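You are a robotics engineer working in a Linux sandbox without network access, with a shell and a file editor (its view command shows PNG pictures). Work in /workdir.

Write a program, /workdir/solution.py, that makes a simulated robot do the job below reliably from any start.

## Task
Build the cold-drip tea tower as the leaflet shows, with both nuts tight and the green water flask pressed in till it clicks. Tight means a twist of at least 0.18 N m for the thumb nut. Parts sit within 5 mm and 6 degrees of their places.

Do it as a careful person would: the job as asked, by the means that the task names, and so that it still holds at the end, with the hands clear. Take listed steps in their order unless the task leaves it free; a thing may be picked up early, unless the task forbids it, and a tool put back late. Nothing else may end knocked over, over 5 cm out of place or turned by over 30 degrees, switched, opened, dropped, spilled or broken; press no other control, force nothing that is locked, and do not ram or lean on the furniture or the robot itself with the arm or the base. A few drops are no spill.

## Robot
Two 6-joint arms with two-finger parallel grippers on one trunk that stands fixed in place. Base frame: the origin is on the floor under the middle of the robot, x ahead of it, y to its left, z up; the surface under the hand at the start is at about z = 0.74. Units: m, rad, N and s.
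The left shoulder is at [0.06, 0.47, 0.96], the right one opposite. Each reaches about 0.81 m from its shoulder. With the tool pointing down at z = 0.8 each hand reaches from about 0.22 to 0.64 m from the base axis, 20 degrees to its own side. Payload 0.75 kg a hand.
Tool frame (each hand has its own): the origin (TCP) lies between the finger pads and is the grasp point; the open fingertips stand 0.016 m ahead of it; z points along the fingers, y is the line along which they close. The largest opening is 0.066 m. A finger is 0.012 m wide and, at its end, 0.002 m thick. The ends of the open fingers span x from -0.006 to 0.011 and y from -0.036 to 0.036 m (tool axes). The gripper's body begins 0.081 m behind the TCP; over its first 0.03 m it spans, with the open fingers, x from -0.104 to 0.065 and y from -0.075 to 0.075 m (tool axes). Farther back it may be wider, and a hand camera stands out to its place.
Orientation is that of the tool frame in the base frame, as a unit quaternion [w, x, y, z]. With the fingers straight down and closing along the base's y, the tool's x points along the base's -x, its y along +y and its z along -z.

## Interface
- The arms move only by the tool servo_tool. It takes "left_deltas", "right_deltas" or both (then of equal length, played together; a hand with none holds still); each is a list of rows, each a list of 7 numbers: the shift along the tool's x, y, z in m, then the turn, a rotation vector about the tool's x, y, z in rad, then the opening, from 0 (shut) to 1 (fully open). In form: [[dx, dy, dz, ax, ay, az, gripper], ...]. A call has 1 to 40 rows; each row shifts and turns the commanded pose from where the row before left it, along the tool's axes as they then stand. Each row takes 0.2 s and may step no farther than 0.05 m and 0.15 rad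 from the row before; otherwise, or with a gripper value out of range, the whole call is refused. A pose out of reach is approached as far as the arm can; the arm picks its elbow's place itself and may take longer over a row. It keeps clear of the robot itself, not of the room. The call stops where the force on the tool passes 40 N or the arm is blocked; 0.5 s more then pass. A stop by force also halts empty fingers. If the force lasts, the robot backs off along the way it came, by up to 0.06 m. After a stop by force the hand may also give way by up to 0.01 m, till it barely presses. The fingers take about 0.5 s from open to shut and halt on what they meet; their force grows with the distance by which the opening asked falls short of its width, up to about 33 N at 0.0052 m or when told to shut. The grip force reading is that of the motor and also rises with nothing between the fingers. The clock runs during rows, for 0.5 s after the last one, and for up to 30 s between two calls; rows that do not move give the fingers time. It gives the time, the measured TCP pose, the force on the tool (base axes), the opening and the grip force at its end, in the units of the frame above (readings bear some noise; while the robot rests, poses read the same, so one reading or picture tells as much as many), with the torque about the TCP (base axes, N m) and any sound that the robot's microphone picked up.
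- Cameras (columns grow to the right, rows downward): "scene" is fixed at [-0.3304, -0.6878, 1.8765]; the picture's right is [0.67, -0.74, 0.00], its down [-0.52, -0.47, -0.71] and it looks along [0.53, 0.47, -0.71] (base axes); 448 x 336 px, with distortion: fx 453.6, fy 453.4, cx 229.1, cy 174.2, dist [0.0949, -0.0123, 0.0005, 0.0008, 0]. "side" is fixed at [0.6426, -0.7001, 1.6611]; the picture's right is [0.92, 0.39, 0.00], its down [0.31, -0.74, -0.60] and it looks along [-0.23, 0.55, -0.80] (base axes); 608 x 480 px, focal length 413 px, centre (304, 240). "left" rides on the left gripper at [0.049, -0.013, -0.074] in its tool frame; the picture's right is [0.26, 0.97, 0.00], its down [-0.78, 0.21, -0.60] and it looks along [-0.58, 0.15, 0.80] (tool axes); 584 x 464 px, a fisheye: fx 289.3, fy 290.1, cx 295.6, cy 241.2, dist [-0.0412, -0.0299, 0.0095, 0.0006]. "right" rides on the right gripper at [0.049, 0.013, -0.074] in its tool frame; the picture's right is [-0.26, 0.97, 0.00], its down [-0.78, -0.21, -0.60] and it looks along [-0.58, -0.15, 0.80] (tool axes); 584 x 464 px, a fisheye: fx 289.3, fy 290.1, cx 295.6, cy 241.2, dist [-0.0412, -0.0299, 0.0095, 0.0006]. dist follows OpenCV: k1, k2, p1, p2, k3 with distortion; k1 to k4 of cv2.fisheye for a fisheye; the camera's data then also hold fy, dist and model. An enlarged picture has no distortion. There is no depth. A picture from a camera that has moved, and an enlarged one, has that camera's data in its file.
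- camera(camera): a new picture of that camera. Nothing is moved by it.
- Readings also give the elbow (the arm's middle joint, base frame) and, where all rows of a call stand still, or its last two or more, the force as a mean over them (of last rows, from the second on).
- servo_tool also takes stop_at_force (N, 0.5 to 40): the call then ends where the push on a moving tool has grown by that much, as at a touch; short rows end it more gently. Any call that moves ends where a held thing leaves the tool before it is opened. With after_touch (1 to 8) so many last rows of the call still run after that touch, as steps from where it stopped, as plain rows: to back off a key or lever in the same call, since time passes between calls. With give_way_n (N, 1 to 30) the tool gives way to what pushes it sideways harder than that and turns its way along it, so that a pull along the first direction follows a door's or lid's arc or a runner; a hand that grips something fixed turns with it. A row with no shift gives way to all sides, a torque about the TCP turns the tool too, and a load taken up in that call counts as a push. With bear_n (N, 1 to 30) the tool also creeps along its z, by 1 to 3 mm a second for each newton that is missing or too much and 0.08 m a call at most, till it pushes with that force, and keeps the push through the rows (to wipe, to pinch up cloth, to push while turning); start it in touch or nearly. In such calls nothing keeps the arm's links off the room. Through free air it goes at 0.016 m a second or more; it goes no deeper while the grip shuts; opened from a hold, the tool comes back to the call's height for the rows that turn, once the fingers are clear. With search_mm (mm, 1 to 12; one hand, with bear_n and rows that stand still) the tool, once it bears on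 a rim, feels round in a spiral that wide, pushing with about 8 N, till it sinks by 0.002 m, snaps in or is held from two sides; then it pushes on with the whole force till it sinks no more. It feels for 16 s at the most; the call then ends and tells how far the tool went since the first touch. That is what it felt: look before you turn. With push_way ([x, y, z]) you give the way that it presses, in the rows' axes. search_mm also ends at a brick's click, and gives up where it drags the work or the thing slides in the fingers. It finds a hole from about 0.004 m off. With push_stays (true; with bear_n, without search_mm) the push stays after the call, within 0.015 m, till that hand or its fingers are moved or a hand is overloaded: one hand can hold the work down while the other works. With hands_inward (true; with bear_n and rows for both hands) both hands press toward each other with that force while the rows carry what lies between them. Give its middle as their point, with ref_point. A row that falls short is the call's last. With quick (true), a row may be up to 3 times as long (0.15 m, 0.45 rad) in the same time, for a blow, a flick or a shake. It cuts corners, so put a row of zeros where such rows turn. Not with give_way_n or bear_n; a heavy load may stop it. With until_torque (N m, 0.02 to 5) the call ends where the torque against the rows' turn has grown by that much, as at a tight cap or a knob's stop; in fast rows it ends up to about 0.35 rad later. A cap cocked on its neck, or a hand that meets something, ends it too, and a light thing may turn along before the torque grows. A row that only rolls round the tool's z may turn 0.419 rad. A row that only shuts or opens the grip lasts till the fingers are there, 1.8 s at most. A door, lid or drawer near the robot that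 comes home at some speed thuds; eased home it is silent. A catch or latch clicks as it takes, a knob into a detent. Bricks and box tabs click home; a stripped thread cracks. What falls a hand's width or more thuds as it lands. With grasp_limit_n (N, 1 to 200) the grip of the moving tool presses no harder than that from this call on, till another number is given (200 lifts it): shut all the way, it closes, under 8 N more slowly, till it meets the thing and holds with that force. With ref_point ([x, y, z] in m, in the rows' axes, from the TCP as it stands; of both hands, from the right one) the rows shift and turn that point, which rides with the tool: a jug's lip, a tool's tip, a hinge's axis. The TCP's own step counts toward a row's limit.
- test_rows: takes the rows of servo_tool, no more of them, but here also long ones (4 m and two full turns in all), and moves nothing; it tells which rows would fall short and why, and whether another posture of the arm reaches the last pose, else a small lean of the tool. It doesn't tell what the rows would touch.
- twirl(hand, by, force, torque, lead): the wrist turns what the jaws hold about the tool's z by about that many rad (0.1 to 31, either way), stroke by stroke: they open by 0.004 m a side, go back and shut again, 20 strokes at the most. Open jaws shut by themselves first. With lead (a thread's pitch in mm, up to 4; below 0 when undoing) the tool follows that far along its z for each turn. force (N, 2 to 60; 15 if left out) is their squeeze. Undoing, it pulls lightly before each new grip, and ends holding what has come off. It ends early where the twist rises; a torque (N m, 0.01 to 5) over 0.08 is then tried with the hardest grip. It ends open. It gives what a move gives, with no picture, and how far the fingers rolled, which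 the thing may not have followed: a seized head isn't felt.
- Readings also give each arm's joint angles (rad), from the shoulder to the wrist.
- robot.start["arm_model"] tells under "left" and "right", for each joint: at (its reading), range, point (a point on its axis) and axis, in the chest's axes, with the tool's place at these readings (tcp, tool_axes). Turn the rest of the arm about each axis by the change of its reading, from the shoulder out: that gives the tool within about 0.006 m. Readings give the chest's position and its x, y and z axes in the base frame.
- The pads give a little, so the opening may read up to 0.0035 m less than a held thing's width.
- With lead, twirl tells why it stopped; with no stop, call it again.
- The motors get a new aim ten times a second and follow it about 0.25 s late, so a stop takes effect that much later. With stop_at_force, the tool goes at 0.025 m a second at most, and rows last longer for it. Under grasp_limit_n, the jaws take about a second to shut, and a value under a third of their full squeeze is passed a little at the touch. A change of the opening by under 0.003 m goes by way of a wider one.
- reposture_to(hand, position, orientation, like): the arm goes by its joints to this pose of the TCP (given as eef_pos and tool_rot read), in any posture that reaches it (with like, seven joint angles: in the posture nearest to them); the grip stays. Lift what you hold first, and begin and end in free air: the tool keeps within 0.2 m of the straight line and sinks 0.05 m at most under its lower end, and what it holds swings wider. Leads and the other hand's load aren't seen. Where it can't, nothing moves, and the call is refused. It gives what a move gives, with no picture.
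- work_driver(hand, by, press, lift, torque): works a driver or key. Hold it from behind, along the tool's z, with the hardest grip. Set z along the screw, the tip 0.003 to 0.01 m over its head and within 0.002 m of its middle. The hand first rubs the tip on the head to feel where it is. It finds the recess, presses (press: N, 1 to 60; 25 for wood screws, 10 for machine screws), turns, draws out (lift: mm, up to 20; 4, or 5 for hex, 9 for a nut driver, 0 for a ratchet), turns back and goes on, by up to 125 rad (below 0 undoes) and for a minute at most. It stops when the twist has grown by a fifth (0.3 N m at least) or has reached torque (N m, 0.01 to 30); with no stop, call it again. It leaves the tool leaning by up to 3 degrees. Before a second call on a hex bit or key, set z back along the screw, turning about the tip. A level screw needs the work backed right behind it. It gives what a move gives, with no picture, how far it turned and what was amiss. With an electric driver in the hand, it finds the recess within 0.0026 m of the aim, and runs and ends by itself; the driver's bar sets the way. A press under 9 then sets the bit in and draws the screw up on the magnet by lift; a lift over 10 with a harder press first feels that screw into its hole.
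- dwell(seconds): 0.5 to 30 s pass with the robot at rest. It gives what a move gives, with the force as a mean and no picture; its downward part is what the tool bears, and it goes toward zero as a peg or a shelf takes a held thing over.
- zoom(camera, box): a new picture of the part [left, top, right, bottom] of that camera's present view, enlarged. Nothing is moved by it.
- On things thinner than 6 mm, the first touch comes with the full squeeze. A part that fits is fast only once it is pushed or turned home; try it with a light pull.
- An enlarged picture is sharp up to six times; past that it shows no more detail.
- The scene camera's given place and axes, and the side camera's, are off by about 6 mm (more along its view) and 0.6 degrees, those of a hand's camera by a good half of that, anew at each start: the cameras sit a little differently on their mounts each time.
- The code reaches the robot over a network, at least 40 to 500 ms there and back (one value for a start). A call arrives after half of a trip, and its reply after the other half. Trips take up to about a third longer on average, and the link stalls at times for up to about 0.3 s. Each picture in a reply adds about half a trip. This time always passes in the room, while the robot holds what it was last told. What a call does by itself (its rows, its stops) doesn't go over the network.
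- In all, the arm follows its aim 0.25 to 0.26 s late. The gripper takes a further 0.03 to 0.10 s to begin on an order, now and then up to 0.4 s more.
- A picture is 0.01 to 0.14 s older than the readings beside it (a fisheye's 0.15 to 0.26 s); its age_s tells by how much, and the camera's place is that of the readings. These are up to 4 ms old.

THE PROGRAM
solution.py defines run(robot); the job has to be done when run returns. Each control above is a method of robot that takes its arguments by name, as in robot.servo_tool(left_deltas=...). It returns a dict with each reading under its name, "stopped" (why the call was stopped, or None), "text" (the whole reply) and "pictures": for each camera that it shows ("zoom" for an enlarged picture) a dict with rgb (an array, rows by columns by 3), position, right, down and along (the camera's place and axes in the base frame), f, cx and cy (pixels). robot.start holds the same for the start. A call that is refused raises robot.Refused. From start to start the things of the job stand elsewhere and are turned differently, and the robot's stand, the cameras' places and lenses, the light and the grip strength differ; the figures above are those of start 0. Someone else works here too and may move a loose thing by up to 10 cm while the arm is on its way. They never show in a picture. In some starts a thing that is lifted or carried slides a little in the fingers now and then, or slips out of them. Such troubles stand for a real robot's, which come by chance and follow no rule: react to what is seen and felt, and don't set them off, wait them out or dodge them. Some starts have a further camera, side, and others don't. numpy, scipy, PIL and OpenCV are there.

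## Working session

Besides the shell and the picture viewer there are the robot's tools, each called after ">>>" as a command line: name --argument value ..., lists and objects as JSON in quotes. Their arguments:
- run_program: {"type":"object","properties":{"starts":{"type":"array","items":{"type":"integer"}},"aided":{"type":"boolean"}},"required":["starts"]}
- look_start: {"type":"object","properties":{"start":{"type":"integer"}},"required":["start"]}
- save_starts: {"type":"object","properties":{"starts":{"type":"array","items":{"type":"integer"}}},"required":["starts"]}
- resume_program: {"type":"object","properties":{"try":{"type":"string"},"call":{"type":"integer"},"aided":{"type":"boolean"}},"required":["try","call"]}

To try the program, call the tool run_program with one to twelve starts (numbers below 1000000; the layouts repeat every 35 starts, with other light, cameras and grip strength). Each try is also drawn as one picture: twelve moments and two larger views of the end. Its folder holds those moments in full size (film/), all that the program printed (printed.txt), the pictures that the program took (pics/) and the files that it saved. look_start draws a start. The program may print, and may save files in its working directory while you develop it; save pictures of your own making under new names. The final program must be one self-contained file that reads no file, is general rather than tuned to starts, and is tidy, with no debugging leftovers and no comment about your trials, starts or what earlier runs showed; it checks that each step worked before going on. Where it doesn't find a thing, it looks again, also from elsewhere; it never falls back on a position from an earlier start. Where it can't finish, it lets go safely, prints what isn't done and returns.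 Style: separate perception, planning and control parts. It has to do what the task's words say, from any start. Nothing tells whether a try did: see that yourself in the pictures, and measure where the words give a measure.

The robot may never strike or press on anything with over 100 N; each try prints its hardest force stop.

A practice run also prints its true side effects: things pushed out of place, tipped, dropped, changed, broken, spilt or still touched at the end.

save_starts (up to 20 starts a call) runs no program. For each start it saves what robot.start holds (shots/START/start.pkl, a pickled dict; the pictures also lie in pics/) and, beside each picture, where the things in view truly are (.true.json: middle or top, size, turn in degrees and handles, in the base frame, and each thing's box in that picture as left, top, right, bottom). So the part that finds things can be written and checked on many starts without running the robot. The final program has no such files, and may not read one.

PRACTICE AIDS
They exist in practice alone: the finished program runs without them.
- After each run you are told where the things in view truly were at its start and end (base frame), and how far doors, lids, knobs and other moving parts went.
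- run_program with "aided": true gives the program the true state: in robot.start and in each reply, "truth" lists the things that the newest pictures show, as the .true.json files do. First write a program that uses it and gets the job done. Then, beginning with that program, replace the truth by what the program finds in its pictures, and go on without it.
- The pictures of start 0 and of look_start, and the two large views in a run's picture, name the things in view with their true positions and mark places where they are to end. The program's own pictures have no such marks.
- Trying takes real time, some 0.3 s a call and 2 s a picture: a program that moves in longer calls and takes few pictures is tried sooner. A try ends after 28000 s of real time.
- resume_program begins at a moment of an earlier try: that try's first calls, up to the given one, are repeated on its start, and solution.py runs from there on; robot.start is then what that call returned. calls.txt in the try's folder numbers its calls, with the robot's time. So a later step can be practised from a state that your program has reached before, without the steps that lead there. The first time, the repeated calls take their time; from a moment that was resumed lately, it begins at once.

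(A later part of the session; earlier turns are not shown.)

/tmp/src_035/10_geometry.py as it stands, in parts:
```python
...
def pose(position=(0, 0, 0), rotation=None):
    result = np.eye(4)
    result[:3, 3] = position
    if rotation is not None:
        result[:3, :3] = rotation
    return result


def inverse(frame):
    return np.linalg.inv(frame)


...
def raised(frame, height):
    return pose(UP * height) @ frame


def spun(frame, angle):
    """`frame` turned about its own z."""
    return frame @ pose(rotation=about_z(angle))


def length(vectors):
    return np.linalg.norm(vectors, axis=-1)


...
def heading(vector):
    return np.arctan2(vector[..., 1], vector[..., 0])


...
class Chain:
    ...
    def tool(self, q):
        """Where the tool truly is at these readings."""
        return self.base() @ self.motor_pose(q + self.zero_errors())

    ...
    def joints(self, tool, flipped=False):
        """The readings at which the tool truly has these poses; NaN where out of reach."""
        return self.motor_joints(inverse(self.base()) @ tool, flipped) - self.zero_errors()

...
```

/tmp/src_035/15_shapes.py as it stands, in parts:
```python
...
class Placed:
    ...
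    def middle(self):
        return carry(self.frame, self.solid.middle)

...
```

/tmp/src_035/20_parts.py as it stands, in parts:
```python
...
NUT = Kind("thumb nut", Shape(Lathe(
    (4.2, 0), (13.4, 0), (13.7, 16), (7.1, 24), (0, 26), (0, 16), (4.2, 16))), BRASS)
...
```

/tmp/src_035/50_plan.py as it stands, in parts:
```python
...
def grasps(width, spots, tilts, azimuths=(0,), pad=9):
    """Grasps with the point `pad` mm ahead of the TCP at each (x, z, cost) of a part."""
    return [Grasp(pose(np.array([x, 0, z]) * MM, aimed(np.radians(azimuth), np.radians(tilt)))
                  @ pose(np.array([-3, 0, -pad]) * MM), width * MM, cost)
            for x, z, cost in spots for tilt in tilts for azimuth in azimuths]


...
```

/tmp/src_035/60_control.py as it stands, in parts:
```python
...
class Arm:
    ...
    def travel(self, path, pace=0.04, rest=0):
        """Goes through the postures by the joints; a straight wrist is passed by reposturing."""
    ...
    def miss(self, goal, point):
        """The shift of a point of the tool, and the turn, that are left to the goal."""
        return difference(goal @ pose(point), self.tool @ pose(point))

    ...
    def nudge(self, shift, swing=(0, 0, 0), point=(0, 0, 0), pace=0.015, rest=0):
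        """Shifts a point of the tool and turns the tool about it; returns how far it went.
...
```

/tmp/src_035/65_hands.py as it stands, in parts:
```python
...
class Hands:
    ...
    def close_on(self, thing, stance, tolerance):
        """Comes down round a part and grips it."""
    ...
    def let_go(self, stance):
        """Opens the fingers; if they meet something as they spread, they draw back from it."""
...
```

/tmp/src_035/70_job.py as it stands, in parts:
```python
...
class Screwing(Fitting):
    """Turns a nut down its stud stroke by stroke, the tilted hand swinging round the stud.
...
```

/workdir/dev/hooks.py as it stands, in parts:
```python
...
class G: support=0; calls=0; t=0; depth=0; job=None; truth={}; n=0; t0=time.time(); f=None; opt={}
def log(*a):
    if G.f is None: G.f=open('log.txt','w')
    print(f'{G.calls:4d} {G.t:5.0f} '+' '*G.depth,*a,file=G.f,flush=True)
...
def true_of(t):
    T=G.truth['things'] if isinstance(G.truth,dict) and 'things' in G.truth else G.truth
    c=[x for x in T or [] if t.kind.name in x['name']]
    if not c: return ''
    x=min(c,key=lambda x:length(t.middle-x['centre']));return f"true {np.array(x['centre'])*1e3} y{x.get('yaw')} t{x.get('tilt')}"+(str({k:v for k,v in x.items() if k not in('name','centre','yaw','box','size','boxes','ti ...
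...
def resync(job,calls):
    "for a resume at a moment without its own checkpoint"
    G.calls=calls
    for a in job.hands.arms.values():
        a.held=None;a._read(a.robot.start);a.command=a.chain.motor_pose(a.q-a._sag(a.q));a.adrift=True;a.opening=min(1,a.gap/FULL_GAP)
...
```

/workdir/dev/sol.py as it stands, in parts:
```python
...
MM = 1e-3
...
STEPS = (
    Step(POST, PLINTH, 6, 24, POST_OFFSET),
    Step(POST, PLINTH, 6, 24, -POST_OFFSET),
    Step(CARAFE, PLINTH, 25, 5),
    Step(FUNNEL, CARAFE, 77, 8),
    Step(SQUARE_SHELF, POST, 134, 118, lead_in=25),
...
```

```bash
cd /workdir && cat src/60_control.py src/65_hands.py
```

```text
# ======================================================================================
# Control: one arm
# ======================================================================================

class Arm:
    """Moves one arm by its readings.

    The joints are soft and stick: each one sags, and moves only once its command has gained
    a `lead` as large as its friction. Fine moves allow for that and are corrected one by one.
    The shoulder's sag and friction grow with each metre by which the wrist is held out.
    """

    FRICTION, SHOULDER_FRICTION = np.array([2.4, 4.8, 7.6, 2.6, 3.5, 3.1]) * 1e-3, 0.034
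    SAG, SHOULDER_SAG = np.array([0, -4, 5, 0, 2, 0]) * 1e-3, 0.064
    TRUSTED = np.array([0.6, 0.85, 0.6, 0.6, 0.6, 0.6])  # share of the friction that a reversal allows for
    STRAIGHT_WRIST = 0.15

    def __init__(self, robot, side):
        self.robot, self.side = robot, side
        self.signs = np.array([-1, 1, 1, -1, 1, -1]) if side == "left" else np.ones(6)
        start, picture = robot.start, robot.start["pictures"][side]
        self.command = self._pose_read(start)
        axes = Rotation.from_matrix(np.c_[picture["right"], picture["down"], picture["along"]]).as_matrix()
        mount = pose((0.0485, -0.0129 * SIDES[side], -0.074), self.command[:3, :3].T @ axes)
        self.chain = Chain(side, (0.06, 0.47 * SIDES[side], 0.96), mount)
        self.extra_sag, self.lead = np.zeros(6), np.zeros(6)
        self.partner, self.adrift, self.heard = None, True, ""
        self.opening, self.held, self.grip, self.held_gap = 1.0, None, None, 0.0
        self._read(start)

    # ---- readings

    def _pose_read(self, reply):
        rotation = Rotation.from_quat(np.roll(reply[f"{self.side}_tool_rot"], -1))
        return pose(reply[f"{self.side}_eef_pos"], rotation.as_matrix())

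    def _read(self, reply):
        """Takes a reply's readings; the tool's position refines the rounded joint angles."""
        q = np.delete(reply[f"{self.side}_joint angles"], 2) * self.signs
        weights = np.repeat([6.0, 0.6], 3)
        slopes = self.chain.jacobian(q) * weights[:, None]
        miss = difference(self._pose_read(reply), self.chain.motor_pose(q)) * weights
        self.q = q + np.linalg.solve(slopes.T @ slopes + np.eye(6), slopes.T @ miss)
        self.gap = reply[f"{self.side}_finger_gap"]
        self.force = np.array(reply.get(f"{self.side}_mean force", reply[f"{self.side}_force"]))
        self.moment = np.array(reply[f"{self.side}_moment"])
        self.heard += "".join(line for line in reply["text"].splitlines() if line.startswith("heard"))
        if self.held:
            self.held.frame = self.tool @ self.grip

    def _check(self, reply):
        """Takes in a reply for both arms; a stop or a lost part is a setback."""
        trouble = reply["stopped"] or ""
        for arm in (self, self.partner):
            arm._read(reply)
        if trouble or "out of reach" in reply["text"]:
            self.command, self.lead = self.chain.motor_pose(self.q), self._stuck(self._sag(self.q), self.q)
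            self.adrift = self.partner.adrift = True
        for arm in (self, self.partner):
            if arm.held and (arm.gap < 0.6 * arm.held_gap or f"{arm.side} hand): the held thing left" in trouble):
                lost, arm.held = arm.held, None
                raise Lost(lost, "slipped out of the fingers")
        if trouble:
            raise Setback(trouble)

    def hold(self, thing):
        """From now on the thing, as it stands, moves with the tool."""
        self.held, self.grip, self.held_gap = thing, inverse(self.tool) @ thing.frame, self.gap

    @property
    def load(self):
        return Placed(self.held.solid, self.grip) if self.held else None

    @property
    def tool(self):
        return self.chain.tool(self.q)

    @property
    def state(self):
        return self.chain, self.q, self.gap

    def look(self):
        picture = self.robot.camera(camera=self.side)["pictures"][self.side]
        return View(picture, Station(self.state, self.partner.state))

    def look_closely(self, spots):
        """A whole picture and, if it shows the spots, an enlarged one of them."""
        view = self.look()
        pixels = view.project(spots)
        pixels = pixels[view.shows(pixels, 30)]
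        if not len(pixels):
            return [view]
        area = np.r_[pixels.min(0) - 20, pixels.max(0) + 20].astype(int).tolist()
        picture = self.robot.zoom(camera=self.side, box=area)["pictures"]["zoom"]
        return [view, View(picture, view.station)]

    # ---- commands

    def _held_out(self, q):
        return np.eye(6)[1] * length((self.chain.links(q)[0][3] - self.chain.shoulder)[:2])

    def _friction(self, q):
        return self.FRICTION + self.SHOULDER_FRICTION * self._held_out(q)

    def _sag(self, q):
        return self.SAG + self.SHOULDER_SAG * self._held_out(q) + self.extra_sag

    def _stuck(self, lead, q):
        return np.clip(lead, -self._friction(q), self._friction(q))

    def send(self, poses, pace=0.03, rest=0, **options):
        """Leads the command through these poses, at most `pace` a row, and then rests."""
        aims = self.chain.motor_joints(np.array([self.command, *poses]), self.q[4] < 0)
        rows, changes = [], np.nan_to_num(wrap(np.diff(aims, axis=0)))
        for goal, change, q in zip(poses, changes, self.q + changes.cumsum(0)):
            axes, way = self.command[:3, :3], goal[:3, 3] - self.command[:3, 3]
            swing = turn_of(axes.T @ goal[:3, :3])
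            count = int(max(length(way) / pace, length(swing) / min(0.14, 5 * pace))) + 1
            rows += [[*way @ axes @ turn(swing * k / count) / count, *swing / count, self.opening]
                     for k in range(count)]
            self.command, self.lead = goal, self._stuck(self.lead + change, q)
        rows = np.array(rows + [[0] * 6 + [self.opening]] * rest, float).round(7).tolist()
        for first in range(0, len(rows), 40):
            self._check(self.robot.servo_tool(**{f"{self.side}_deltas": rows[first:first + 40]}, **options))

    def _reposture(self, q):
        goal = self.chain.motor_pose(q)
        orientation = np.roll(Rotation.from_matrix(goal[:3, :3]).as_quat(), 1)
        try:
            reply = self.robot.reposture_to(
                hand=self.side, position=goal[:3, 3].tolist(), orientation=orientation.tolist(),
                like=np.insert(q * self.signs, 2, 0).tolist())
        except self.robot.Refused as refusal:
            raise NoWay(f"the {self.side} arm can't change its posture: {refusal}") from None
        self.command, self.adrift = goal, False
        self._check(reply)

    def travel(self, path, pace=0.04, rest=0):
        """Goes through the postures by the joints; a straight wrist is passed by reposturing."""
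        if self.adrift:
            self._reposture(self.q - self._sag(self.q))
        aims = []
        for start, end in itertools.pairwise([self.q, *path]):
            stops = [self.chain.motor_pose(q) for q in np.linspace(start, end, 9)]
            twists = np.array([difference(b, a) for a, b in itertools.pairwise(stops)])
            count = 8.3 * max(length(twists[:, :3]).max() / pace,
                              length(twists[:, 3:]).max() / min(0.14, 5 * pace))
            aims += [q + self._friction(q) * np.tanh((end - start) / 0.01) - self._sag(q)
                     for q in np.linspace(start, end, int(count) + 2)[1:]]
        poses, previous, skipped = [], self.q, False
        for q in np.clip(aims, JOINT_LOW + JOINT_MARGIN / 2, JOINT_HIGH - JOINT_MARGIN / 2):
            if abs(q[4]) < self.STRAIGHT_WRIST:
                skipped = True
                continue
            if skipped or q[4] * previous[4] < 0:
                self.send(poses, pace)
                self._reposture(q)
                poses = []
            else:
                poses.append(self.chain.motor_pose(q))
            previous, skipped = q, False
        self.send(poses, pace, rest)
        if np.abs(wrap(self.q - previous)).max() > 0.2:
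            raise Setback(f"the {self.side} arm didn't get to where it was sent")
        self.extra_sag += np.repeat([0.5, 0.2], 3) * np.clip(
            wrap(self.q - previous) + self.lead - self._sag(self.q), -0.02, 0.02)

    def set_gap(self, gap, force=200):
        self.opening = float(np.clip(gap / FULL_GAP, 0, 1))
        self.send([], rest=1, grasp_limit_n=force)

    # ---- fine moves

    @property
    def borne(self):
        """The upward force on the tool, judged by its moment about the shoulder."""
        lever = self.tool[:3, 3] - self.chain.shoulder
        return self.force[2] - lever[2] * (self.force[:2] @ lever[:2]) / (lever[:2] @ lever[:2])

    def miss(self, goal, point):
        """The shift of a point of the tool, and the turn, that are left to the goal."""
        return difference(goal @ pose(point), self.tool @ pose(point))

    def _order(self, wanted, point):
        """The twist of the command that should give this twist of a point of the tool.

        Turns of the command are followed coarsely, so it only shifts if that will do.
        """
        midway = self.q + np.linalg.solve(self.chain.jacobian(self.q, point), wanted) / 2
        to_joints = np.linalg.inv(self.chain.jacobian(midway, point))
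        to_tool = self.chain.jacobian(midway + self.chain.zero_errors(), point)
        friction = self.TRUSTED * self._friction(self.q)
        low, high = np.minimum(self.lead, -friction), np.maximum(self.lead, friction)
        for turning in (wanted[3:].any(), True):
            order = wanted.copy()
            for _ in range(60):
                lead = self.lead + to_joints @ order
                short = wanted - to_tool @ (lead - np.clip(lead, low, high))
                order += 0.6 * np.repeat([1, turning], 3) * short
            if length(short[3:]) < 0.016:
                break
        return order, lead

    def nudge(self, shift, swing=(0, 0, 0), point=(0, 0, 0), pace=0.015, rest=0):
        """Shifts a point of the tool and turns the tool about it; returns how far it went.

        Before a turn, the joints that reverse are given their lead, so that all start together.
        """
        q, start, base = self.q, carry(self.tool, point), self.chain.base()[:3, :3]
        wanted = np.r_[shift @ base, swing @ base]
        order, lead = self._order(wanted, point)
        reversing = length(wanted[3:]) > 0.03 and length((order - wanted)[:3]) > 4 * MM
        self.send([nudged(self.command @ pose(point), twist) @ inverse(pose(point))
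                   for twist in [order - wanted] * int(reversing) + [order]], pace, rest)
        if length(shift) < 10 * MM:
            moved, friction = self.q - q, self._friction(self.q)
            lead = np.clip(lead - moved, -1.3 * friction, 1.3 * friction)
            self.lead = lead + 0.5 * (np.abs(moved) > 0.002) * (np.sign(moved) * friction - lead)
        return carry(self.tool, point) - start

    def rise(self, height, rest=0):
        """Lifts the tool straight up, by that much even if it was pressing on something."""
        top = self.tool[2, 3] + height
        self.nudge(UP * 3 * MM)
        for _ in range(3):
            if top - self.tool[2, 3] > 4 * MM:
                self.nudge(UP * (top - self.tool[2, 3]), rest=rest)

    def unload(self):
        """Takes the weight of the arm off what it bears on."""
        for least in (2.5, 5, 5):
            if self.borne > least:
                self.nudge(UP * min(self.borne - 1, 30) * 0.8 * MM)

    def lower(self, goal, point, tolerance=np.inf, turn_tolerance=np.inf, stride=8 * MM, push=3.5):
        """Brings a point of the tool down to where it is at the goal, keeping it plumb above.

        It sinks only while it is about within the tolerances of the plumb line and of the
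        goal's turn, and stops where it bears on something with `push`. Returns the height
        that is left.
        """
        ahead = 0
        for attempt in range(16 + int(4 * abs(self.miss(goal, point)[2]) / stride)):
            miss = self.miss(goal, point)
            aside, left, turned = length(miss[:2]), -miss[2], length(miss[3:])
            easing = 1 + attempt / 16
            askew = turned > turn_tolerance * easing
            if left < 1.2 * MM and aside < tolerance * easing and not askew:
                break
            if ahead > 12 * MM + 1.5 * MM * push or self.borne > push + 2 * (ahead < MM):
                break
            sink = min(left, stride) * (left > 1.2 * MM and aside < 2 * tolerance * easing + left / 8)
            went = self.nudge(np.r_[miss[:2] * (aside > tolerance / 2), -sink], miss[3:] * askew, point)
            ahead = 0 if -went[2] > max(0.6 * sink, 1.2 * MM) else ahead + sink + went[2]
        return -self.miss(goal, point)[2]


# ======================================================================================
# Control: both arms among the parts
# ======================================================================================

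PARKED = np.array([0, -0.3, 1.6, 0, 1.5, 0])


def upright(frame, up=UP):
    """`frame`, turned about its origin the shortest way till its direction `up` points up."""
    way = frame[:3, :3] @ up
    swing = np.cross(way, UP)
    return nudged(frame, np.r_[0, 0, 0, unit(swing) * np.arctan2(length(swing), way[2])])


class Hands:
    """Takes parts, carries them and sets them down, with the arms clear of each other."""

    def __init__(self, robot):
        self.arms = {side: Arm(robot, side) for side in SIDES}
        for arm, partner in itertools.permutations(self.arms.values()):
            arm.partner = partner
        chains = {side: arm.chain for side, arm in self.arms.items()}
        self.scene = Scene(chains.values())
        self.planner = Planner(self.scene, chains)

    def body(self, arm):
        return arm_pieces(*arm.state)

    def path(self, arm, goal, narrow=True):
        obstacles = self.planner.obstacles(arm.held) + self.body(arm.partner)
        return Clearance(arm.chain, arm.gap, obstacles, arm.load).path(arm.q, goal, narrow)

    def park(self, arm):
        if np.abs(arm.q - PARKED).max() > 0.1:
            arm.travel(self.path(arm, PARKED))

    def move(self, arm, goal):
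        """Brings an arm into a posture; if need be, it bends its wrist over where it parks."""
        try:
            arm.travel(self.path(arm, goal, narrow=False), rest=3)
        except NoWay:
            self.park(arm.partner)
            for bend in (arm.q[4], goal[4]) if arm.q[4] * goal[4] < 0 else ():
                arm.travel(self.path(arm, np.r_[PARKED[:4], 0.3 * np.sign(bend), 0]))
            arm.travel(self.path(arm, goal), rest=3)

    def make_room(self, arm, postures):
        """Parks the other arm if it is near to where this one is going."""
        clearance = Clearance(arm.chain, FULL_GAP, self.body(arm.partner), arm.load, floor=0)
        if any(clearance.at(q) < clearance.PLENTY for q in postures):
            self.park(arm.partner)

    def postures(self, stance):
        """The postures that an arm passes as it works in a stance."""
        parts = passes(stance.part, stance.rise, stance.sweep, 0.05)
        return self.arms[stance.side].chain.joints(parts @ stance.grasp.frame, stance.flipped)

    def hover(self, stance):
        """Brings an arm above a stance."""
        arm = self.arms[stance.side]
        self.make_room(arm, self.postures(stance))
        self.move(arm, arm.chain.joints(raised(stance.tool, stance.rise), stance.flipped))
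        return arm

    def go_round(self, spots, azimuths, slope):
        """Aims a camera at the spots along each of the azimuths; yields the arm each time."""
        obstacles = self.planner.obstacles()
        for azimuth in azimuths:
            offers = {arm: self.planner.viewpoint(arm.side, arm.gap, spots, obstacles, [azimuth], slope)
                      for arm in self.arms.values()}
            arm = min(offers, key=lambda arm: offers[arm][0])
            if offers[arm][1] is not None:
                self.make_room(arm, [offers[arm][1]])
                self.move(arm, offers[arm][1])
                yield arm

    def close_on(self, thing, stance, tolerance):
        """Comes down round a part and grips it."""
        arm = self.arms[stance.side]
        if arm.lower(stance.tool, PAD, tolerance, 0.03, stride=12 * MM) > 3 * MM:
            raise Setback(f"the fingers don't get round the {thing.kind.name}")
        arm.set_gap(0, 10 if thing.kind is TEA_BALL else 200)
        if not -5 * MM < arm.gap - stance.grasp.width < 2 * MM:
            raise Setback(f"the fingers missed the {thing.kind.name}")
        aside = arm.tool[:3, 1] * (arm.tool[:3, 1] @ arm.miss(stance.tool, PAD)[:3])
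        thing.frame = pose(-aside) @ stance.part
        arm.hold(thing)

    def find_below(self, thing, stance):
        """Goes above a part and looks at it; returns the stance for the part as it lies."""
        arm, planned = self.hover(stance), thing.frame
        if not self.scene.confirm(thing, [arm.look()]):
            raise Lost(thing, "is no longer where it was")
        if length(difference(thing.frame, planned)[3:]) > 0.25:
            raise Lost(thing, "is not turned as it was")
        return stance._replace(part=thing.frame @ inverse(planned) @ stance.part)

    def take(self, thing, stance):
        arm, stance = self.arms[stance.side], self.find_below(thing, stance)
        arm.opening = opening_for(stance.grasp.width) / FULL_GAP
        arm.lower(raised(stance.tool, stance.rise - 25 * MM), PAD, 2 * MM, 0.02, 25 * MM)
        self.close_on(thing, stance, 1.2 * MM)
        arm.rise(stance.rise)

    def let_go(self, stance):
        """Opens the fingers; if they meet something as they spread, they draw back from it."""
        arm, width = self.arms[stance.side], stance.grasp.width
        arm.unload()
        arm.held = None
        arm.set_gap(opening_for(width))
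        if arm.gap < opening_for(width) - 5 * MM:
            arm.set_gap((arm.gap + width) / 2)

    def leave(self, thing, stance):
        """Rises from a part on the table and sees that it lies as it should."""
        arm, thing.frame = self.arms[stance.side], stance.part
        arm.rise(stance.rise, rest=3)
        if not self.scene.confirm(thing, [arm.look()]):
            raise Lost(thing, "isn't where it was left")

    def set_down(self, thing, stance):
        arm = self.hover(stance)
        self.scene.track(thing, [arm.look()], arm.tool @ pose(PAD))
        arm.hold(thing)
        axes = upright(stance.tool @ arm.grip, stance.part[2, :3])[:3, :3]
        stance = stance._replace(part=pose(stance.part[:3, 3], axes))
        goal = stance.part @ inverse(arm.grip)
        arm.lower(raised(goal, 8 * MM), PAD, 4 * MM, 0.02, 15 * MM)
        arm.lower(raised(goal, -10 * MM), PAD, stride=4 * MM)
        self.let_go(stance)
        self.leave(thing, stance)

    def tow(self, thing, start, end):
        """Puts the shut fingertips into a hole of a shelf and draws it along the table."""
        arm, tip = self.arms[start.side], PAD + UP * 7 * MM
        way = (end.tool - start.tool)[:3, 3]
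        start = self.find_below(thing, start)
        arm.set_gap(0, 10)
        arm.lower(raised(start.tool, 10 * MM), tip, 0.8 * MM, 0.02, 15 * MM)
        arm.lower(start.tool, tip, stride=3 * MM)
        arm.unload()
        for share in np.linspace(0, 1, 2 + int(length(way) / (10 * MM)))[1:]:
            arm.nudge(arm.miss(pose(share * way) @ start.tool, tip)[:3] + UP * max(arm.borne - 3, 0) * MM, point=tip)
        arm.rise(20 * MM)
        arm.opening = 1.0
        self.leave(thing, end)

    def break_off(self, move):
        """Frees the hand in the middle of a move; a part that it carries goes back where it was."""
        arm = self.arms[move.take.side]
        stance = min(move.take, move.put, key=lambda stance: length((stance.tool - arm.tool)[:2, 3]))
        if move.how == "turn" or not arm.held:
            arm.held = None
            arm.set_gap(0 if move.how == "tow" else max(opening_for(stance.grasp.width), arm.gap))
        miss = arm.miss(raised(stance.tool, stance.rise), PAD)
        if length(miss[:2]) < 60 * MM and miss[2] > 5 * MM:
            arm.rise(miss[2])
        if arm.held:
            self.set_down(move.thing, move.take)
        else:
            arm.set_gap(FULL_GAP)
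```

```bash
cd /workdir && for s in 140 175 181 188 191 192; do echo == $s; ./lg 035_start$s | grep -E "stroke" | awk '{print}' | grep -E "left 0\.[0-4]" | sed 's/M \[[^]]*\] //' | cut -c1-170; done
```

```text
== 140
 959 1359 stroke 0 120 gap 27.0 left 0.4 net [3 -1 0 0 2 -2 -1 -2 -2 2 -2 1 -1 -2 -3 -2] true [476 -117 1023] y146.0 t0
 967 1371 stroke 0 23 gap 26.6 left 0.0 net [5 11 21 33] true [476 -117 1023] y122.0 t0
 976 1381 stroke 0 20 gap 26.8 left 0.0 net [3 7 18 28 31] true [476 -118 1023] y122.0 t0
1294 1840 stroke 0 90 gap 26.1 left 0.3 net [-1 -3 -1 -1 -3 -4 -1 0 -1 2 6 7] true [480 18 1023] y-162.0 t0
1307 1857 stroke 0 46 gap 26.9 left 0.0 net [1 8 4 16 19 24 23 28] true [478 19 1023] y174.0 t0
1313 1865 stroke 0 8 gap 26.3 left 0.0 net [29 30] true [479 18 1023] y173.0 t0
== 175
 939 1280 stroke 0 120 gap 27.2 left 0.4 net [0 3 -1 0 0 4 -1 -1 -2 4 1 2 1 3 2 2] true [480 -118 1023] y147.0 t0
 949 1293 stroke 0 38 gap 26.8 left 0.0 net [1 0 4 13 16 31] true [480 -118 1023] y109.0 t0
 954 1299 stroke 0 4 gap 26.6 left 0.0 net [33] true [479 -118 1023] y106.0 t0
1274 1722 stroke 0 90 gap 26.4 left 0.3 net [1 1 -1 1 -1 -2 1 4 1 -2 6 2] true [481 19 1023] y-169.0 t0
1283 1735 stroke 0 20 gap 26.5 left 0.0 net [14 21 26 28] true [480 18 1023] y174.0 t0
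1289 1741 stroke 0 8 gap 26.1 left 0.0 net [24 32] true [480 18 1023] y173.0 t0
== 181
1052 1425 stroke 0 120 gap 26.6 left 0.4 net [2 -1 1 -1 -4 5 -2 -4 -4 2 -1 0 -1 2 0 1] true [580 -218 1023] y-63.0 t0
1061 1437 stroke 0 23 gap 26.1 left 0.0 net [10 11 13 26 26] true [580 -218 1023] y-83.0 t0
1067 1444 stroke 0 4 gap 26.7 left 0.0 net [31] true [579 -218 1023] y-85.0 t0
1423 1940 stroke 0 90 gap 27.3 left 0.3 net [3 4 1 1 0 0 5 1 0 2 1 0] true [581 -83 1023] y-96.0 t0
1436 1955 stroke 0 38 gap 25.7 left 0.0 net [5 3 6 20 26 29] true [579 -82 1023] y-131.0 t0
1444 1964 stroke 0 16 gap 25.8 left 0.0 net [17 21 25 36] true [580 -82 1023] y-146.0 t0
== 188
 963 1407 stroke 0 120 gap 27.2 left 0.4 net [-2 -1 3 2 -2 -4 -1 -2 0 -3 4 1 1 1 7 -1] true [480 -117 1023] y109.0 t0
 973 1422 stroke 0 31 gap 26.3 left 0.0 net [4 11 15 21 27 26] true [480 -118 1023] y77.0 t0
 980 1431 stroke 0 8 slip gap 27.1 left 0.0 net [29 14] true [480 -118 1023] y77.0 t0
 988 1440 stroke 12 28 gap 26.6 left 0.0 net [5 18 30 31] true [479 -118 1023] y76.0 t0
1303 1906 stroke 0 90 gap 26.2 left 0.2 net [4 0 3 0 0 0 3 0 0 1 0 1] true [480 18 1023] y-86.0 t0
1314 1921 stroke 0 34 gap 26.6 left 0.0 net [8 1 13 19 22 28] true [479 18 1023] y-107.0 t0
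1321 1930 stroke 0 4 gap 25.6 left 0.0 net [38] true [481 18 1023] y-109.0 t0
== 191
 925 1295 stroke 0 120 gap 26.3 left 0.4 net [2 1 3 1 -2 0 -1 0 0 3 1 0 1 -3 1 -1] true [479 -118 1023] y-159.0 t0
 937 1311 stroke 0 42 gap 26.0 left 0.0 net [0 3 9 18 20 24 27] true [478 -118 1023] y170.0 t0
 944 1320 stroke 0 8 gap 25.9 left 0.0 net [26 32] true [480 -118 1023] y169.0 t0
1274 1779 stroke 0 90 gap 26.7 left 0.3 net [0 -2 3 2 5 -1 -3 1 2 0 -2 1] true [480 18 1023] y25.0 t0
1286 1794 stroke 0 32 gap 26.0 left 0.0 net [10 14 17 21 18 27 27] true [480 18 1023] y7.0 t0
1291 1801 stroke 0 4 gap 26.0 left 0.0 net [33] true [481 18 1023] y6.0 t0
== 192
 888 1176 stroke 0 90 gap 26.0 left 0.3 net [-4 -2 3 2 -2 3 0 0 1 3 0 4] true [530 -68 1023] y-147.0 t0
 897 1187 stroke 0 19 slip gap 27.0 left 0.0 net [8 23 2] true [530 -68 1023] y-163.0 t0
 905 1195 stroke 12 16 gap 27.0 left 0.0 net [34] true [529 -68 1023] y-166.0 t0
 911 1202 stroke 12 16 gap 26.4 left 0.0 net [36] true [530 -68 1023] y-168.0 t0
1235 1633 stroke 0 90 gap 26.9 left 0.3 net [1 3 3 2 -1 -2 0 -2 0 3 3 3] true [531 68 1023] y-29.0 t0
1246 1647 stroke 0 38 gap 25.6 left 0.0 net [-1 7 9 19 26 37] true [530 68 1023] y-65.0 t0
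1256 1657 stroke 0 16 gap 26.0 left 0.0 net [20 22 18 27] true [530 68 1023] y-78.0 t0
```

```bash
cd /workdir && cat dev/nutgap.py | head -40; grep -n "def turning" -A32 src/50_plan.py; grep -n "NUT" src/20_parts.py src/50_plan.py; grep -n "def grasps" -A45 src/50_plan.py | head -120
```

```text
import re,glob,numpy as np
rows=[];series=[]
for f in sorted(glob.glob('runs/0[23][0-9]_start*/log.txt')):
    if f<'runs/028': continue
    yaw=None;gap=None;cur=None
    for l in open(f):
        if ' turning ' in l: cur=[];series.append((f,cur));yaw=None
        m=re.search(r'gap . \(0, 200\) ([\d.]+)',l)
        if m: gap=float(m[1])
        m=re.search(r'stroke (\d+) M \[(.*?)\] net \[(.*?)\] true \[(.*?)\] y(\S+)',l)
        if m:
            net=[int(x) for x in m[3].split()];y=float(m[5])
            if yaw is not None:
                cur.append((yaw,gap))
                d=(yaw-y+180)%360-180
                if abs(d)<15: rows.append((gap,max(net),d,f[5:-8],net))
            yaw=y
for n in (4,5,6,7,8,9,10,12,14,16,18,20):
    res=[];amp=[]
    for f,c in series:
        if len(c)<12: continue
        y,g=np.array(c).T;A=np.c_[np.ones(len(y)),np.cos(n*np.radians(y)),np.sin(n*np.radians(y))]
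        x=np.linalg.lstsq(A,g,rcond=None)[0];res.append((g-A@x).std());amp.append(np.hypot(*x[1:]))
    print(n,np.median(res).round(2),np.median(amp).round(2))
rows.sort()
for lo in np.arange(25.6,27.6,.2):
    r=[x for x in rows if lo-.01<=x[0]<lo+.19]
    if r: print(round(lo,1),len(r),'max net',sorted(x[1] for x in r),'turned',[int(x[2]) for x in r])
import pickle;pickle.dump(series,open('/tmp/series.pkl','wb'))
367:    def turning(self, nut):
368-        """The best stance in which to turn a nut that stands on its stud."""
369-        options = self.options(nut, nut.frame, 5 * MM, STROKES, NUT_TURNS).values()
370-        stances = [stance for stances in options if (stance := self.roomy(nut, stances))]
371-        if not stances:
372-            raise Setback("no arm can turn the nut")
373-        return min(stances, key=lambda stance: stance.cost + stance.grasp.cost + stance.tool[2, 2])
374-
375-    def carry_between(self, thing, sources, targets, known):
376-        """The cheapest pair of stances with one grasp, and its cost."""
377-        def checked(stances):
378-            if id(stances) not in known:
379-                known[id(stances)] = stances, self.roomy(thing, stances)
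380-            return known[id(stances)][1]
381-
382-        def least(key):
383-            return sources[key][0].cost + targets[key][0].cost + sources[key][0].grasp.cost
384-
385-        best, tries = (np.inf, None, None), 0
386-        for key in sorted((key for key in sources if sources[key] and targets[key]), key=least):
387-            if least(key) > best[0] or tries > 8:
388-                break
389-            if (put := checked(targets[key])) and (take := checked(sources[key])):
390-                tries += 1
391-                if take.cost + put.cost + take.grasp.cost < best[0]:
392-                    best = take.cost + put.cost + take.grasp.cost, take, put
393-        return best
394-
395-    def next_move(self, step):
396-        """A move that brings one of the step's parts on its way, or takes another out of its way."""
397-        move, things = self.bring(step), self.scene.loose(step.kind)
398-        if move and move.cost < DEAD_END:
399-            return move
src/20_parts.py:131:NUT = Kind("thumb nut", Shape(Lathe(
src/20_parts.py:148:         SIEVE: 1, TEA_BALL: 1, SPREADER: 1, NUT: 2, DRIPPER: 1, FLASK: 1, LID: 1, DISH: 1}
src/50_plan.py:49:    Step(NUT, POST, 271.5, 5.5, POST_OFFSET),
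src/50_plan.py:50:    Step(NUT, POST, 271.5, 5.5, -POST_OFFSET),
src/50_plan.py:85:    NUT: grasps(27.5, [(0, 11, 0)], ANY_TILT, pad=11) + grasps(27.5, [(0, 11, 3), (0, 14, 4)], FAR_TILT, pad=16),
src/50_plan.py:90:NUT_TURNS = [grasp for tilt in range(30, 70, 3) for beyond, cost in ((6, 0), (3, 0.5), (0, 1.5), (-3, 3))
src/50_plan.py:93:          NUT: (27.5, 8), DRIPPER: (44, 28), FLASK: (60, 55), LID: (60, 10)}  # width and height, mm
src/50_plan.py:369:        options = self.options(nut, nut.frame, 5 * MM, STROKES, NUT_TURNS).values()
64:def grasps(width, spots, tilts, azimuths=(0,), pad=9):
65-    """Grasps with the point `pad` mm ahead of the TCP at each (x, z, cost) of a part."""
66-    return [Grasp(pose(np.array([x, 0, z]) * MM, aimed(np.radians(azimuth), np.radians(tilt)))
67-                  @ pose(np.array([-3, 0, -pad]) * MM), width * MM, cost)
68-            for x, z, cost in spots for tilt in tilts for azimuth in azimuths]
69-
70-
71-ANY_TILT = range(-90, 91, 10)
72-STEEP_TILT = range(-50, 51, 10)
73-FAR_TILT = (-53, -50, 44, 47, 50, 53)  # for a grasp by the very fingertips, at the end of the arm's reach
74-GRASPS = {
75-    POST: grasps(22, [(0, 112, 0), (0, 85, 0.3), (0, 60, 0.8)], range(-130, 131, 10)),
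76-    CARAFE: grasps(50, [(0, 77, 0)], ANY_TILT),
77-    FUNNEL: grasps(54, [(0, 14, 0)], ANY_TILT) + grasps(54, [(0, 15, 3)], FAR_TILT, pad=15),
78-    SQUARE_SHELF: grasps(56, [(-x, 10, 0) for x in (60, 68, 76)], (30, 40, 45, 50, 55), pad=11)
79-    + grasps(56, [(-x, 10, 1.5 + x / 60) for x in (0, 40)], STEEP_TILT, pad=11),
80-    CHAMBER: grasps(54, [(0, 58, 0), (0, 69, 3)], ANY_TILT),
81-    SIEVE: grasps(54, [(0, 56, 0)], ANY_TILT, pad=11),
82-    TEA_BALL: grasps(27, [(0, 14, 0)], STEEP_TILT, pad=11) + grasps(27, [(0, 15, 3)], FAR_TILT, pad=14),
83-    SPREADER: grasps(52, [(0, 15, 0)], ANY_TILT, pad=11) + grasps(52, [(0, 13, 3)], FAR_TILT, pad=15),
84-    ROUND_SHELF: grasps(56, [(-x, 10, x / 60) for x in (0, 20, 40, 60, 76)], STEEP_TILT, pad=11),
85-    NUT: grasps(27.5, [(0, 11, 0)], ANY_TILT, pad=11) + grasps(27.5, [(0, 11, 3), (0, 14, 4)], FAR_TILT, pad=16),
86-    DRIPPER: grasps(44, [(0, 31, 0)], ANY_TILT, [a + b for a in (90, 270) for b in range(-45, 46, 15)])
87-    + grasps(44, [(0, 36, 3)], (50,), [a + b for a in (90, 270) for b in range(-60, 61, 15)], pad=15),
88-    FLASK: grasps(60, [(0, 68, 0), (0, 80, 3)], ANY_TILT),
89-    LID: grasps(16, [(0, 23, 0)], (*STEEP_TILT, 55, 60, 65), pad=11) + grasps(16, [(0, 22, 3)], FAR_TILT, pad=15)}
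90-NUT_TURNS = [grasp for tilt in range(30, 70, 3) for beyond, cost in ((6, 0), (3, 0.5), (0, 1.5), (-3, 3))
91-             for grasp in grasps(27.5, [(beyond, 11, cost)], [tilt], pad=11)]  # a tight nut rolls out of a shallow grip
92-WAISTS = {CARAFE: (61, 35), FUNNEL: (54, 11), CHAMBER: (54, 42), SIEVE: (44, 28), SPREADER: (52, 9),
93-          NUT: (27.5, 8), DRIPPER: (44, 28), FLASK: (60, 55), LID: (60, 10)}  # width and height, mm
94-HOOKS = grasps(0, [(0, 0, 0)], (-45, -35, 35, 45), range(0, 360, 15), pad=16)
95-
96-STROKES = ((np.pi * 5 / 6, 0.0), (np.pi * 2 / 3, 0.2), (np.pi / 2, 0.6), (np.pi / 3, 1.6))  # sweep, cost
97-NO_STROKE = ((0.0, 0.0),)
98-EASY, DEAD_END = 2.0, 20.0  # costs
99-HANDOVER = np.array([0.4, 0.0])  # both arms reach here
100-
101-
102-def opening_for(width):
103-    return min(width + 20 * MM, FULL_GAP)
104-
105-
106-@functools.cache
107:def grasps_all_round(kind):
108-    """Grasps of a part's waist from every side, for when it has fallen over."""
109-    width, height = WAISTS[kind]
110-    fingers = np.array([np.vstack([carry(frame, FINGER.skin(3 * MM)) for frame in finger_frames(gap * MM)])
111-                        for gap in (width + 2, width + 14)])
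112-    choices = grasps(width, [(0, height, 0)], range(-180, 180, 5), range(0, 360, 15 if kind.period else 360), pad=12)
113-    return [grasp for grasp in choices
114-            if (kind.shape.distance(carry(grasp.frame, fingers)).min(1) > [0, 4 * MM]).all()]
115-
116-
117-def lookalikes(kind, frame, place):
118-    """The poses in which a part looks the same as in `frame`; a round one first faces a place."""
119-    first = 0 if kind.period or frame[2, 2] ** 2 < 0.9 else heading(within(frame, place))
120-    return np.array([spun(frame, first + angle) for angle in np.arange(0, 2 * np.pi - 0.01, kind.period or np.pi / 12)])
121-
122-
123-# ======================================================================================
124-# Planning: room for the arms
125-# ======================================================================================
126-
127-def strain(q):
128-    """How awkward postures are for fine work; infinite where they are unfit for it."""
129-    room = np.concatenate([np.minimum(q - JOINT_LOW, JOINT_HIGH - q) - JOINT_MARGIN,
130-                           (q[..., 2:3] - 0.45) / 2, (np.abs(q[..., 4:5]) - 0.22) / 2], -1)
131-    cost = np.exp(-room / 0.12).sum(-1) + 0.06 * (q[..., [3, 5]] ** 2).sum(-1) + 0.3 * (q[..., 4] < 0)
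132-    return np.where((room > 0).all(-1), cost, np.inf)
133-
134-
135-@functools.cache
136-def skin_of(solid, step):
137-    return solid.skin(step)
138-
139-
140-class Clearance:
141-    """Tells how much room one arm, and what it holds, has to spare among obstacles."""
142-
143-    PLENTY = 30 * MM
144-
145-    def __init__(self, chain, gap, obstacles, load=None, floor=TABLE_Z):
146-        self.chain, self.obstacles, self.floor = chain, list(obstacles), floor
147-        self.middles = np.array([obstacle.middle for obstacle in self.obstacles])
148-        self.reaches = np.array([obstacle.solid.reach for obstacle in self.obstacles])
149-        skins = [carry(piece.frame, skin_of(piece.solid, (7 if k < 4 else 12) * MM))
150-                 for k, piece in enumerate(hand_pieces(chain.side, gap))]
151-        self.hand = np.vstack([*skins, skin_of(THROAT, 12 * MM)])
152-        self.margins = np.interp(self.hand[:, 2], [-0.16, -0.08, 0], np.array([10, 4, 0.5]) * MM)
```

```bash
cd /workdir && sed -n 128,136p src/20_parts.py; cat > dev/torq.py <<'E'
import hooks
from hooks import *
def body(job):
    resync(job,894);hands=job.hands;step=[s for s in STEPS if s.kind is NUT]
    nut=list(job.scene.built)[-1]
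    step=min(step,key=lambda s:length(job.planner.seat(s)[:2,3]-nut.middle[:2]))
    sc=Screwing(hands,step,nut);arm=sc.arm;st0=sc.stance
    seat=pose(sc.seat()[:3,3],st0.part[:3,:3])
    def rep(tag):
        r=arm.tool[:3,3]-seat[:3,3]
        log(tag,f'Mz {arm.moment[2]*100:.0f} Max {(arm.moment+np.cross(r,arm.force))[2]*100:.0f} M',arm.moment*100,'F',arm.force,f'gap {arm.gap*1e3:.1f} g {G.last[arm.side+"_grasp_force"]} hand {np.degrees(heading(arm.tool[:3,1])):.1f}',true_of(nut))
    def stroke(angles,beyond=6,z=11,tilt=42,left=0,last=[0]):
        st=st0._replace(grasp=grasps(27.5,[(beyond,z,0)],[tilt],pad=11)[0]);n=raised(seat,left)
        a0=np.radians(angles[0]);log('=====',beyond,z,tilt)
        back=np.array([spun(raised(n,7*MM),-a) for a in np.linspace(last[0],a0,5)])
        arm.travel(arm.chain.joints(back@st.grasp.frame,st.flipped),rest=1)
        rep('open')
        hands.close_on(nut,st._replace(part=spun(n,-a0)),0.7*MM);rep('shut')
        for a in np.radians(angles[1:]):
            foot=arm.grip[:3,3];miss=arm.miss(spun(n,-a)@inverse(arm.grip),foot)
            lift=np.clip(arm.borne-1,-2,2)*0.3*MM+min(miss[2]+1.5*MM,0)
            arm.nudge(np.r_[miss[:2],lift],miss[3:],foot,pace=0.028);rep(f'a {np.degrees(a):.0f}')
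        hands.let_go(st);rep('free');last[0]=a
    stroke(np.arange(0,121,7.5),left=0.4*MM)
    stroke(np.arange(0,55,2))
    stroke(np.arange(0,27,2))
    stroke(np.arange(0,27,2),beyond=9,z=9)
    stroke(np.arange(0,27,2),beyond=12,z=9)
    stroke(np.arange(0,27,2),beyond=3,z=8)
    stroke(np.arange(36,-10,-2))
E
printf "import sys; sys.path.insert(0,'/workdir/dev')\nimport hooks,torq\ndef run(robot): hooks.run(robot,'/workdir/runs/035_start159/ck/1081.pkl',torq.body)\n" > solution.py; ls runs/035_start159/ck; ./q -c "import torq"
```

```text
TEA_BALL = Kind("tea ball", Shape(Ball(13.5)), (0.03, -0.46, -0.25))
SPREADER = Kind("drip spreader", Shape(Lathe(
    (0, 0), (16.5, 0), (17.5, 6.5), (26, 6.5), (26, 17), (23, 17), (20, 11), (0, 8))), (-0.15, 0.2, -0.1))
NUT = Kind("thumb nut", Shape(Lathe(
    (4.2, 0), (13.4, 0), (13.7, 16), (7.1, 24), (0, 26), (0, 16), (4.2, 16))), BRASS)
KNOB = Kind("dripper's knob", Shape(Placed(
    Lathe((0, 20), (2.3, 20), (2.3, 28), (5.7, 28), (5.7, 33.2), (0, 33.2)),
    pose(UP * 26.3 * MM, about_x(np.pi / 2)))), (0, 0, -0.8))
DRIPPER = Kind("brass dripper", Shape(Lathe(
1081.pkl
1191.pkl
132.pkl
1637.pkl
1684.pkl
1736.pkl
1788.pkl
187.pkl
257.pkl
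326.pkl
390.pkl
437.pkl
493.pkl
52.pkl
527.pkl
569.pkl
619.pkl
```

>>> resume_program --try "035_start159" --call 894 --aided true

```text
start 159: the program ran to its end; ended at 1429 s after 154 calls; force stops 0; side effects: none; picture: runs/036_start159/film.png
truly, at the start (base frame, m): tower post middle [0.492, 0.048, 0.751], turned -95.0 degrees; tower post middle [0.495, 0.1, 0.751], turned -90.0 degrees; square-holed shelf middle [0.496, -0.276, 0.746], turned -2.0 degrees; round-holed shelf middle [0.709, -0.387, 0.746], turned 36.0 degrees; glass carafe middle [0.59, 0.208, 0.782], turned -110.0 degrees; china funnel middle [0.337, 0.334, 0.75], turned 45.0 degrees; leaf chamber middle [0.491, 0.248, 0.777], turned -163.0 degrees; tall sieve middle [0.436, 0.166, 0.769], turned -166.0 degrees; rolled tea ball middle [0.375, -0.014, 0.754], turned -118.0 degrees; drip spreader middle [0.317, -0.246, 0.748], turned 179.0 degrees; brass dripper middle [0.46, -0.465, 0.76], turned 78.0 degrees; walnut lid middle [0.56, -0.42, 0.753], turned -103.0 degrees; thumb nut middle [0.34, 0.151, 0.753], turned -172.0 degrees; thumb nut middle [0.371, -0.11, 0.753], turned -53.0 degrees; green water flask middle [0.707, -0.525, 0.784], turned 10.0 degrees; tiny dish middle [0.36, -0.175, 0.746], turned -90.0 degrees
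truly, at the end (base frame, m): tower post middle [0.53, -0.168, 0.885], turned 0.0 degrees; tower post middle [0.53, -0.032, 0.885], turned 180.0 degrees; square-holed shelf middle [0.53, -0.099, 0.886], turned 90.0 degrees; round-holed shelf middle [0.529, -0.099, 1.004], turned 90.0 degrees; glass carafe middle [0.53, -0.1, 0.808], turned 73.0 degrees; china funnel middle [0.53, -0.1, 0.852], turned -147.0 degrees; leaf chamber middle [0.529, -0.099, 0.915], turned -157.0 degrees; tall sieve middle [0.529, -0.098, 0.933], turned -147.0 degrees; rolled tea ball middle [0.528, -0.097, 0.922], turned 149.0 degrees; drip spreader middle [0.529, -0.097, 0.965], turned -95.0 degrees; brass dripper middle [0.46, -0.465, 0.76], turned 78.0 degrees; walnut lid middle [0.56, -0.42, 0.753], turned -103.0 degrees; thumb nut middle [0.34, 0.151, 0.753], turned -172.0 degrees; thumb nut middle [0.53, -0.168, 1.023], turned -170.0 degrees; green water flask middle [0.707, -0.525, 0.784], turned 10.0 degrees; marble plinth middle [0.53, -0.1, 0.755], turned -90.0 degrees
```

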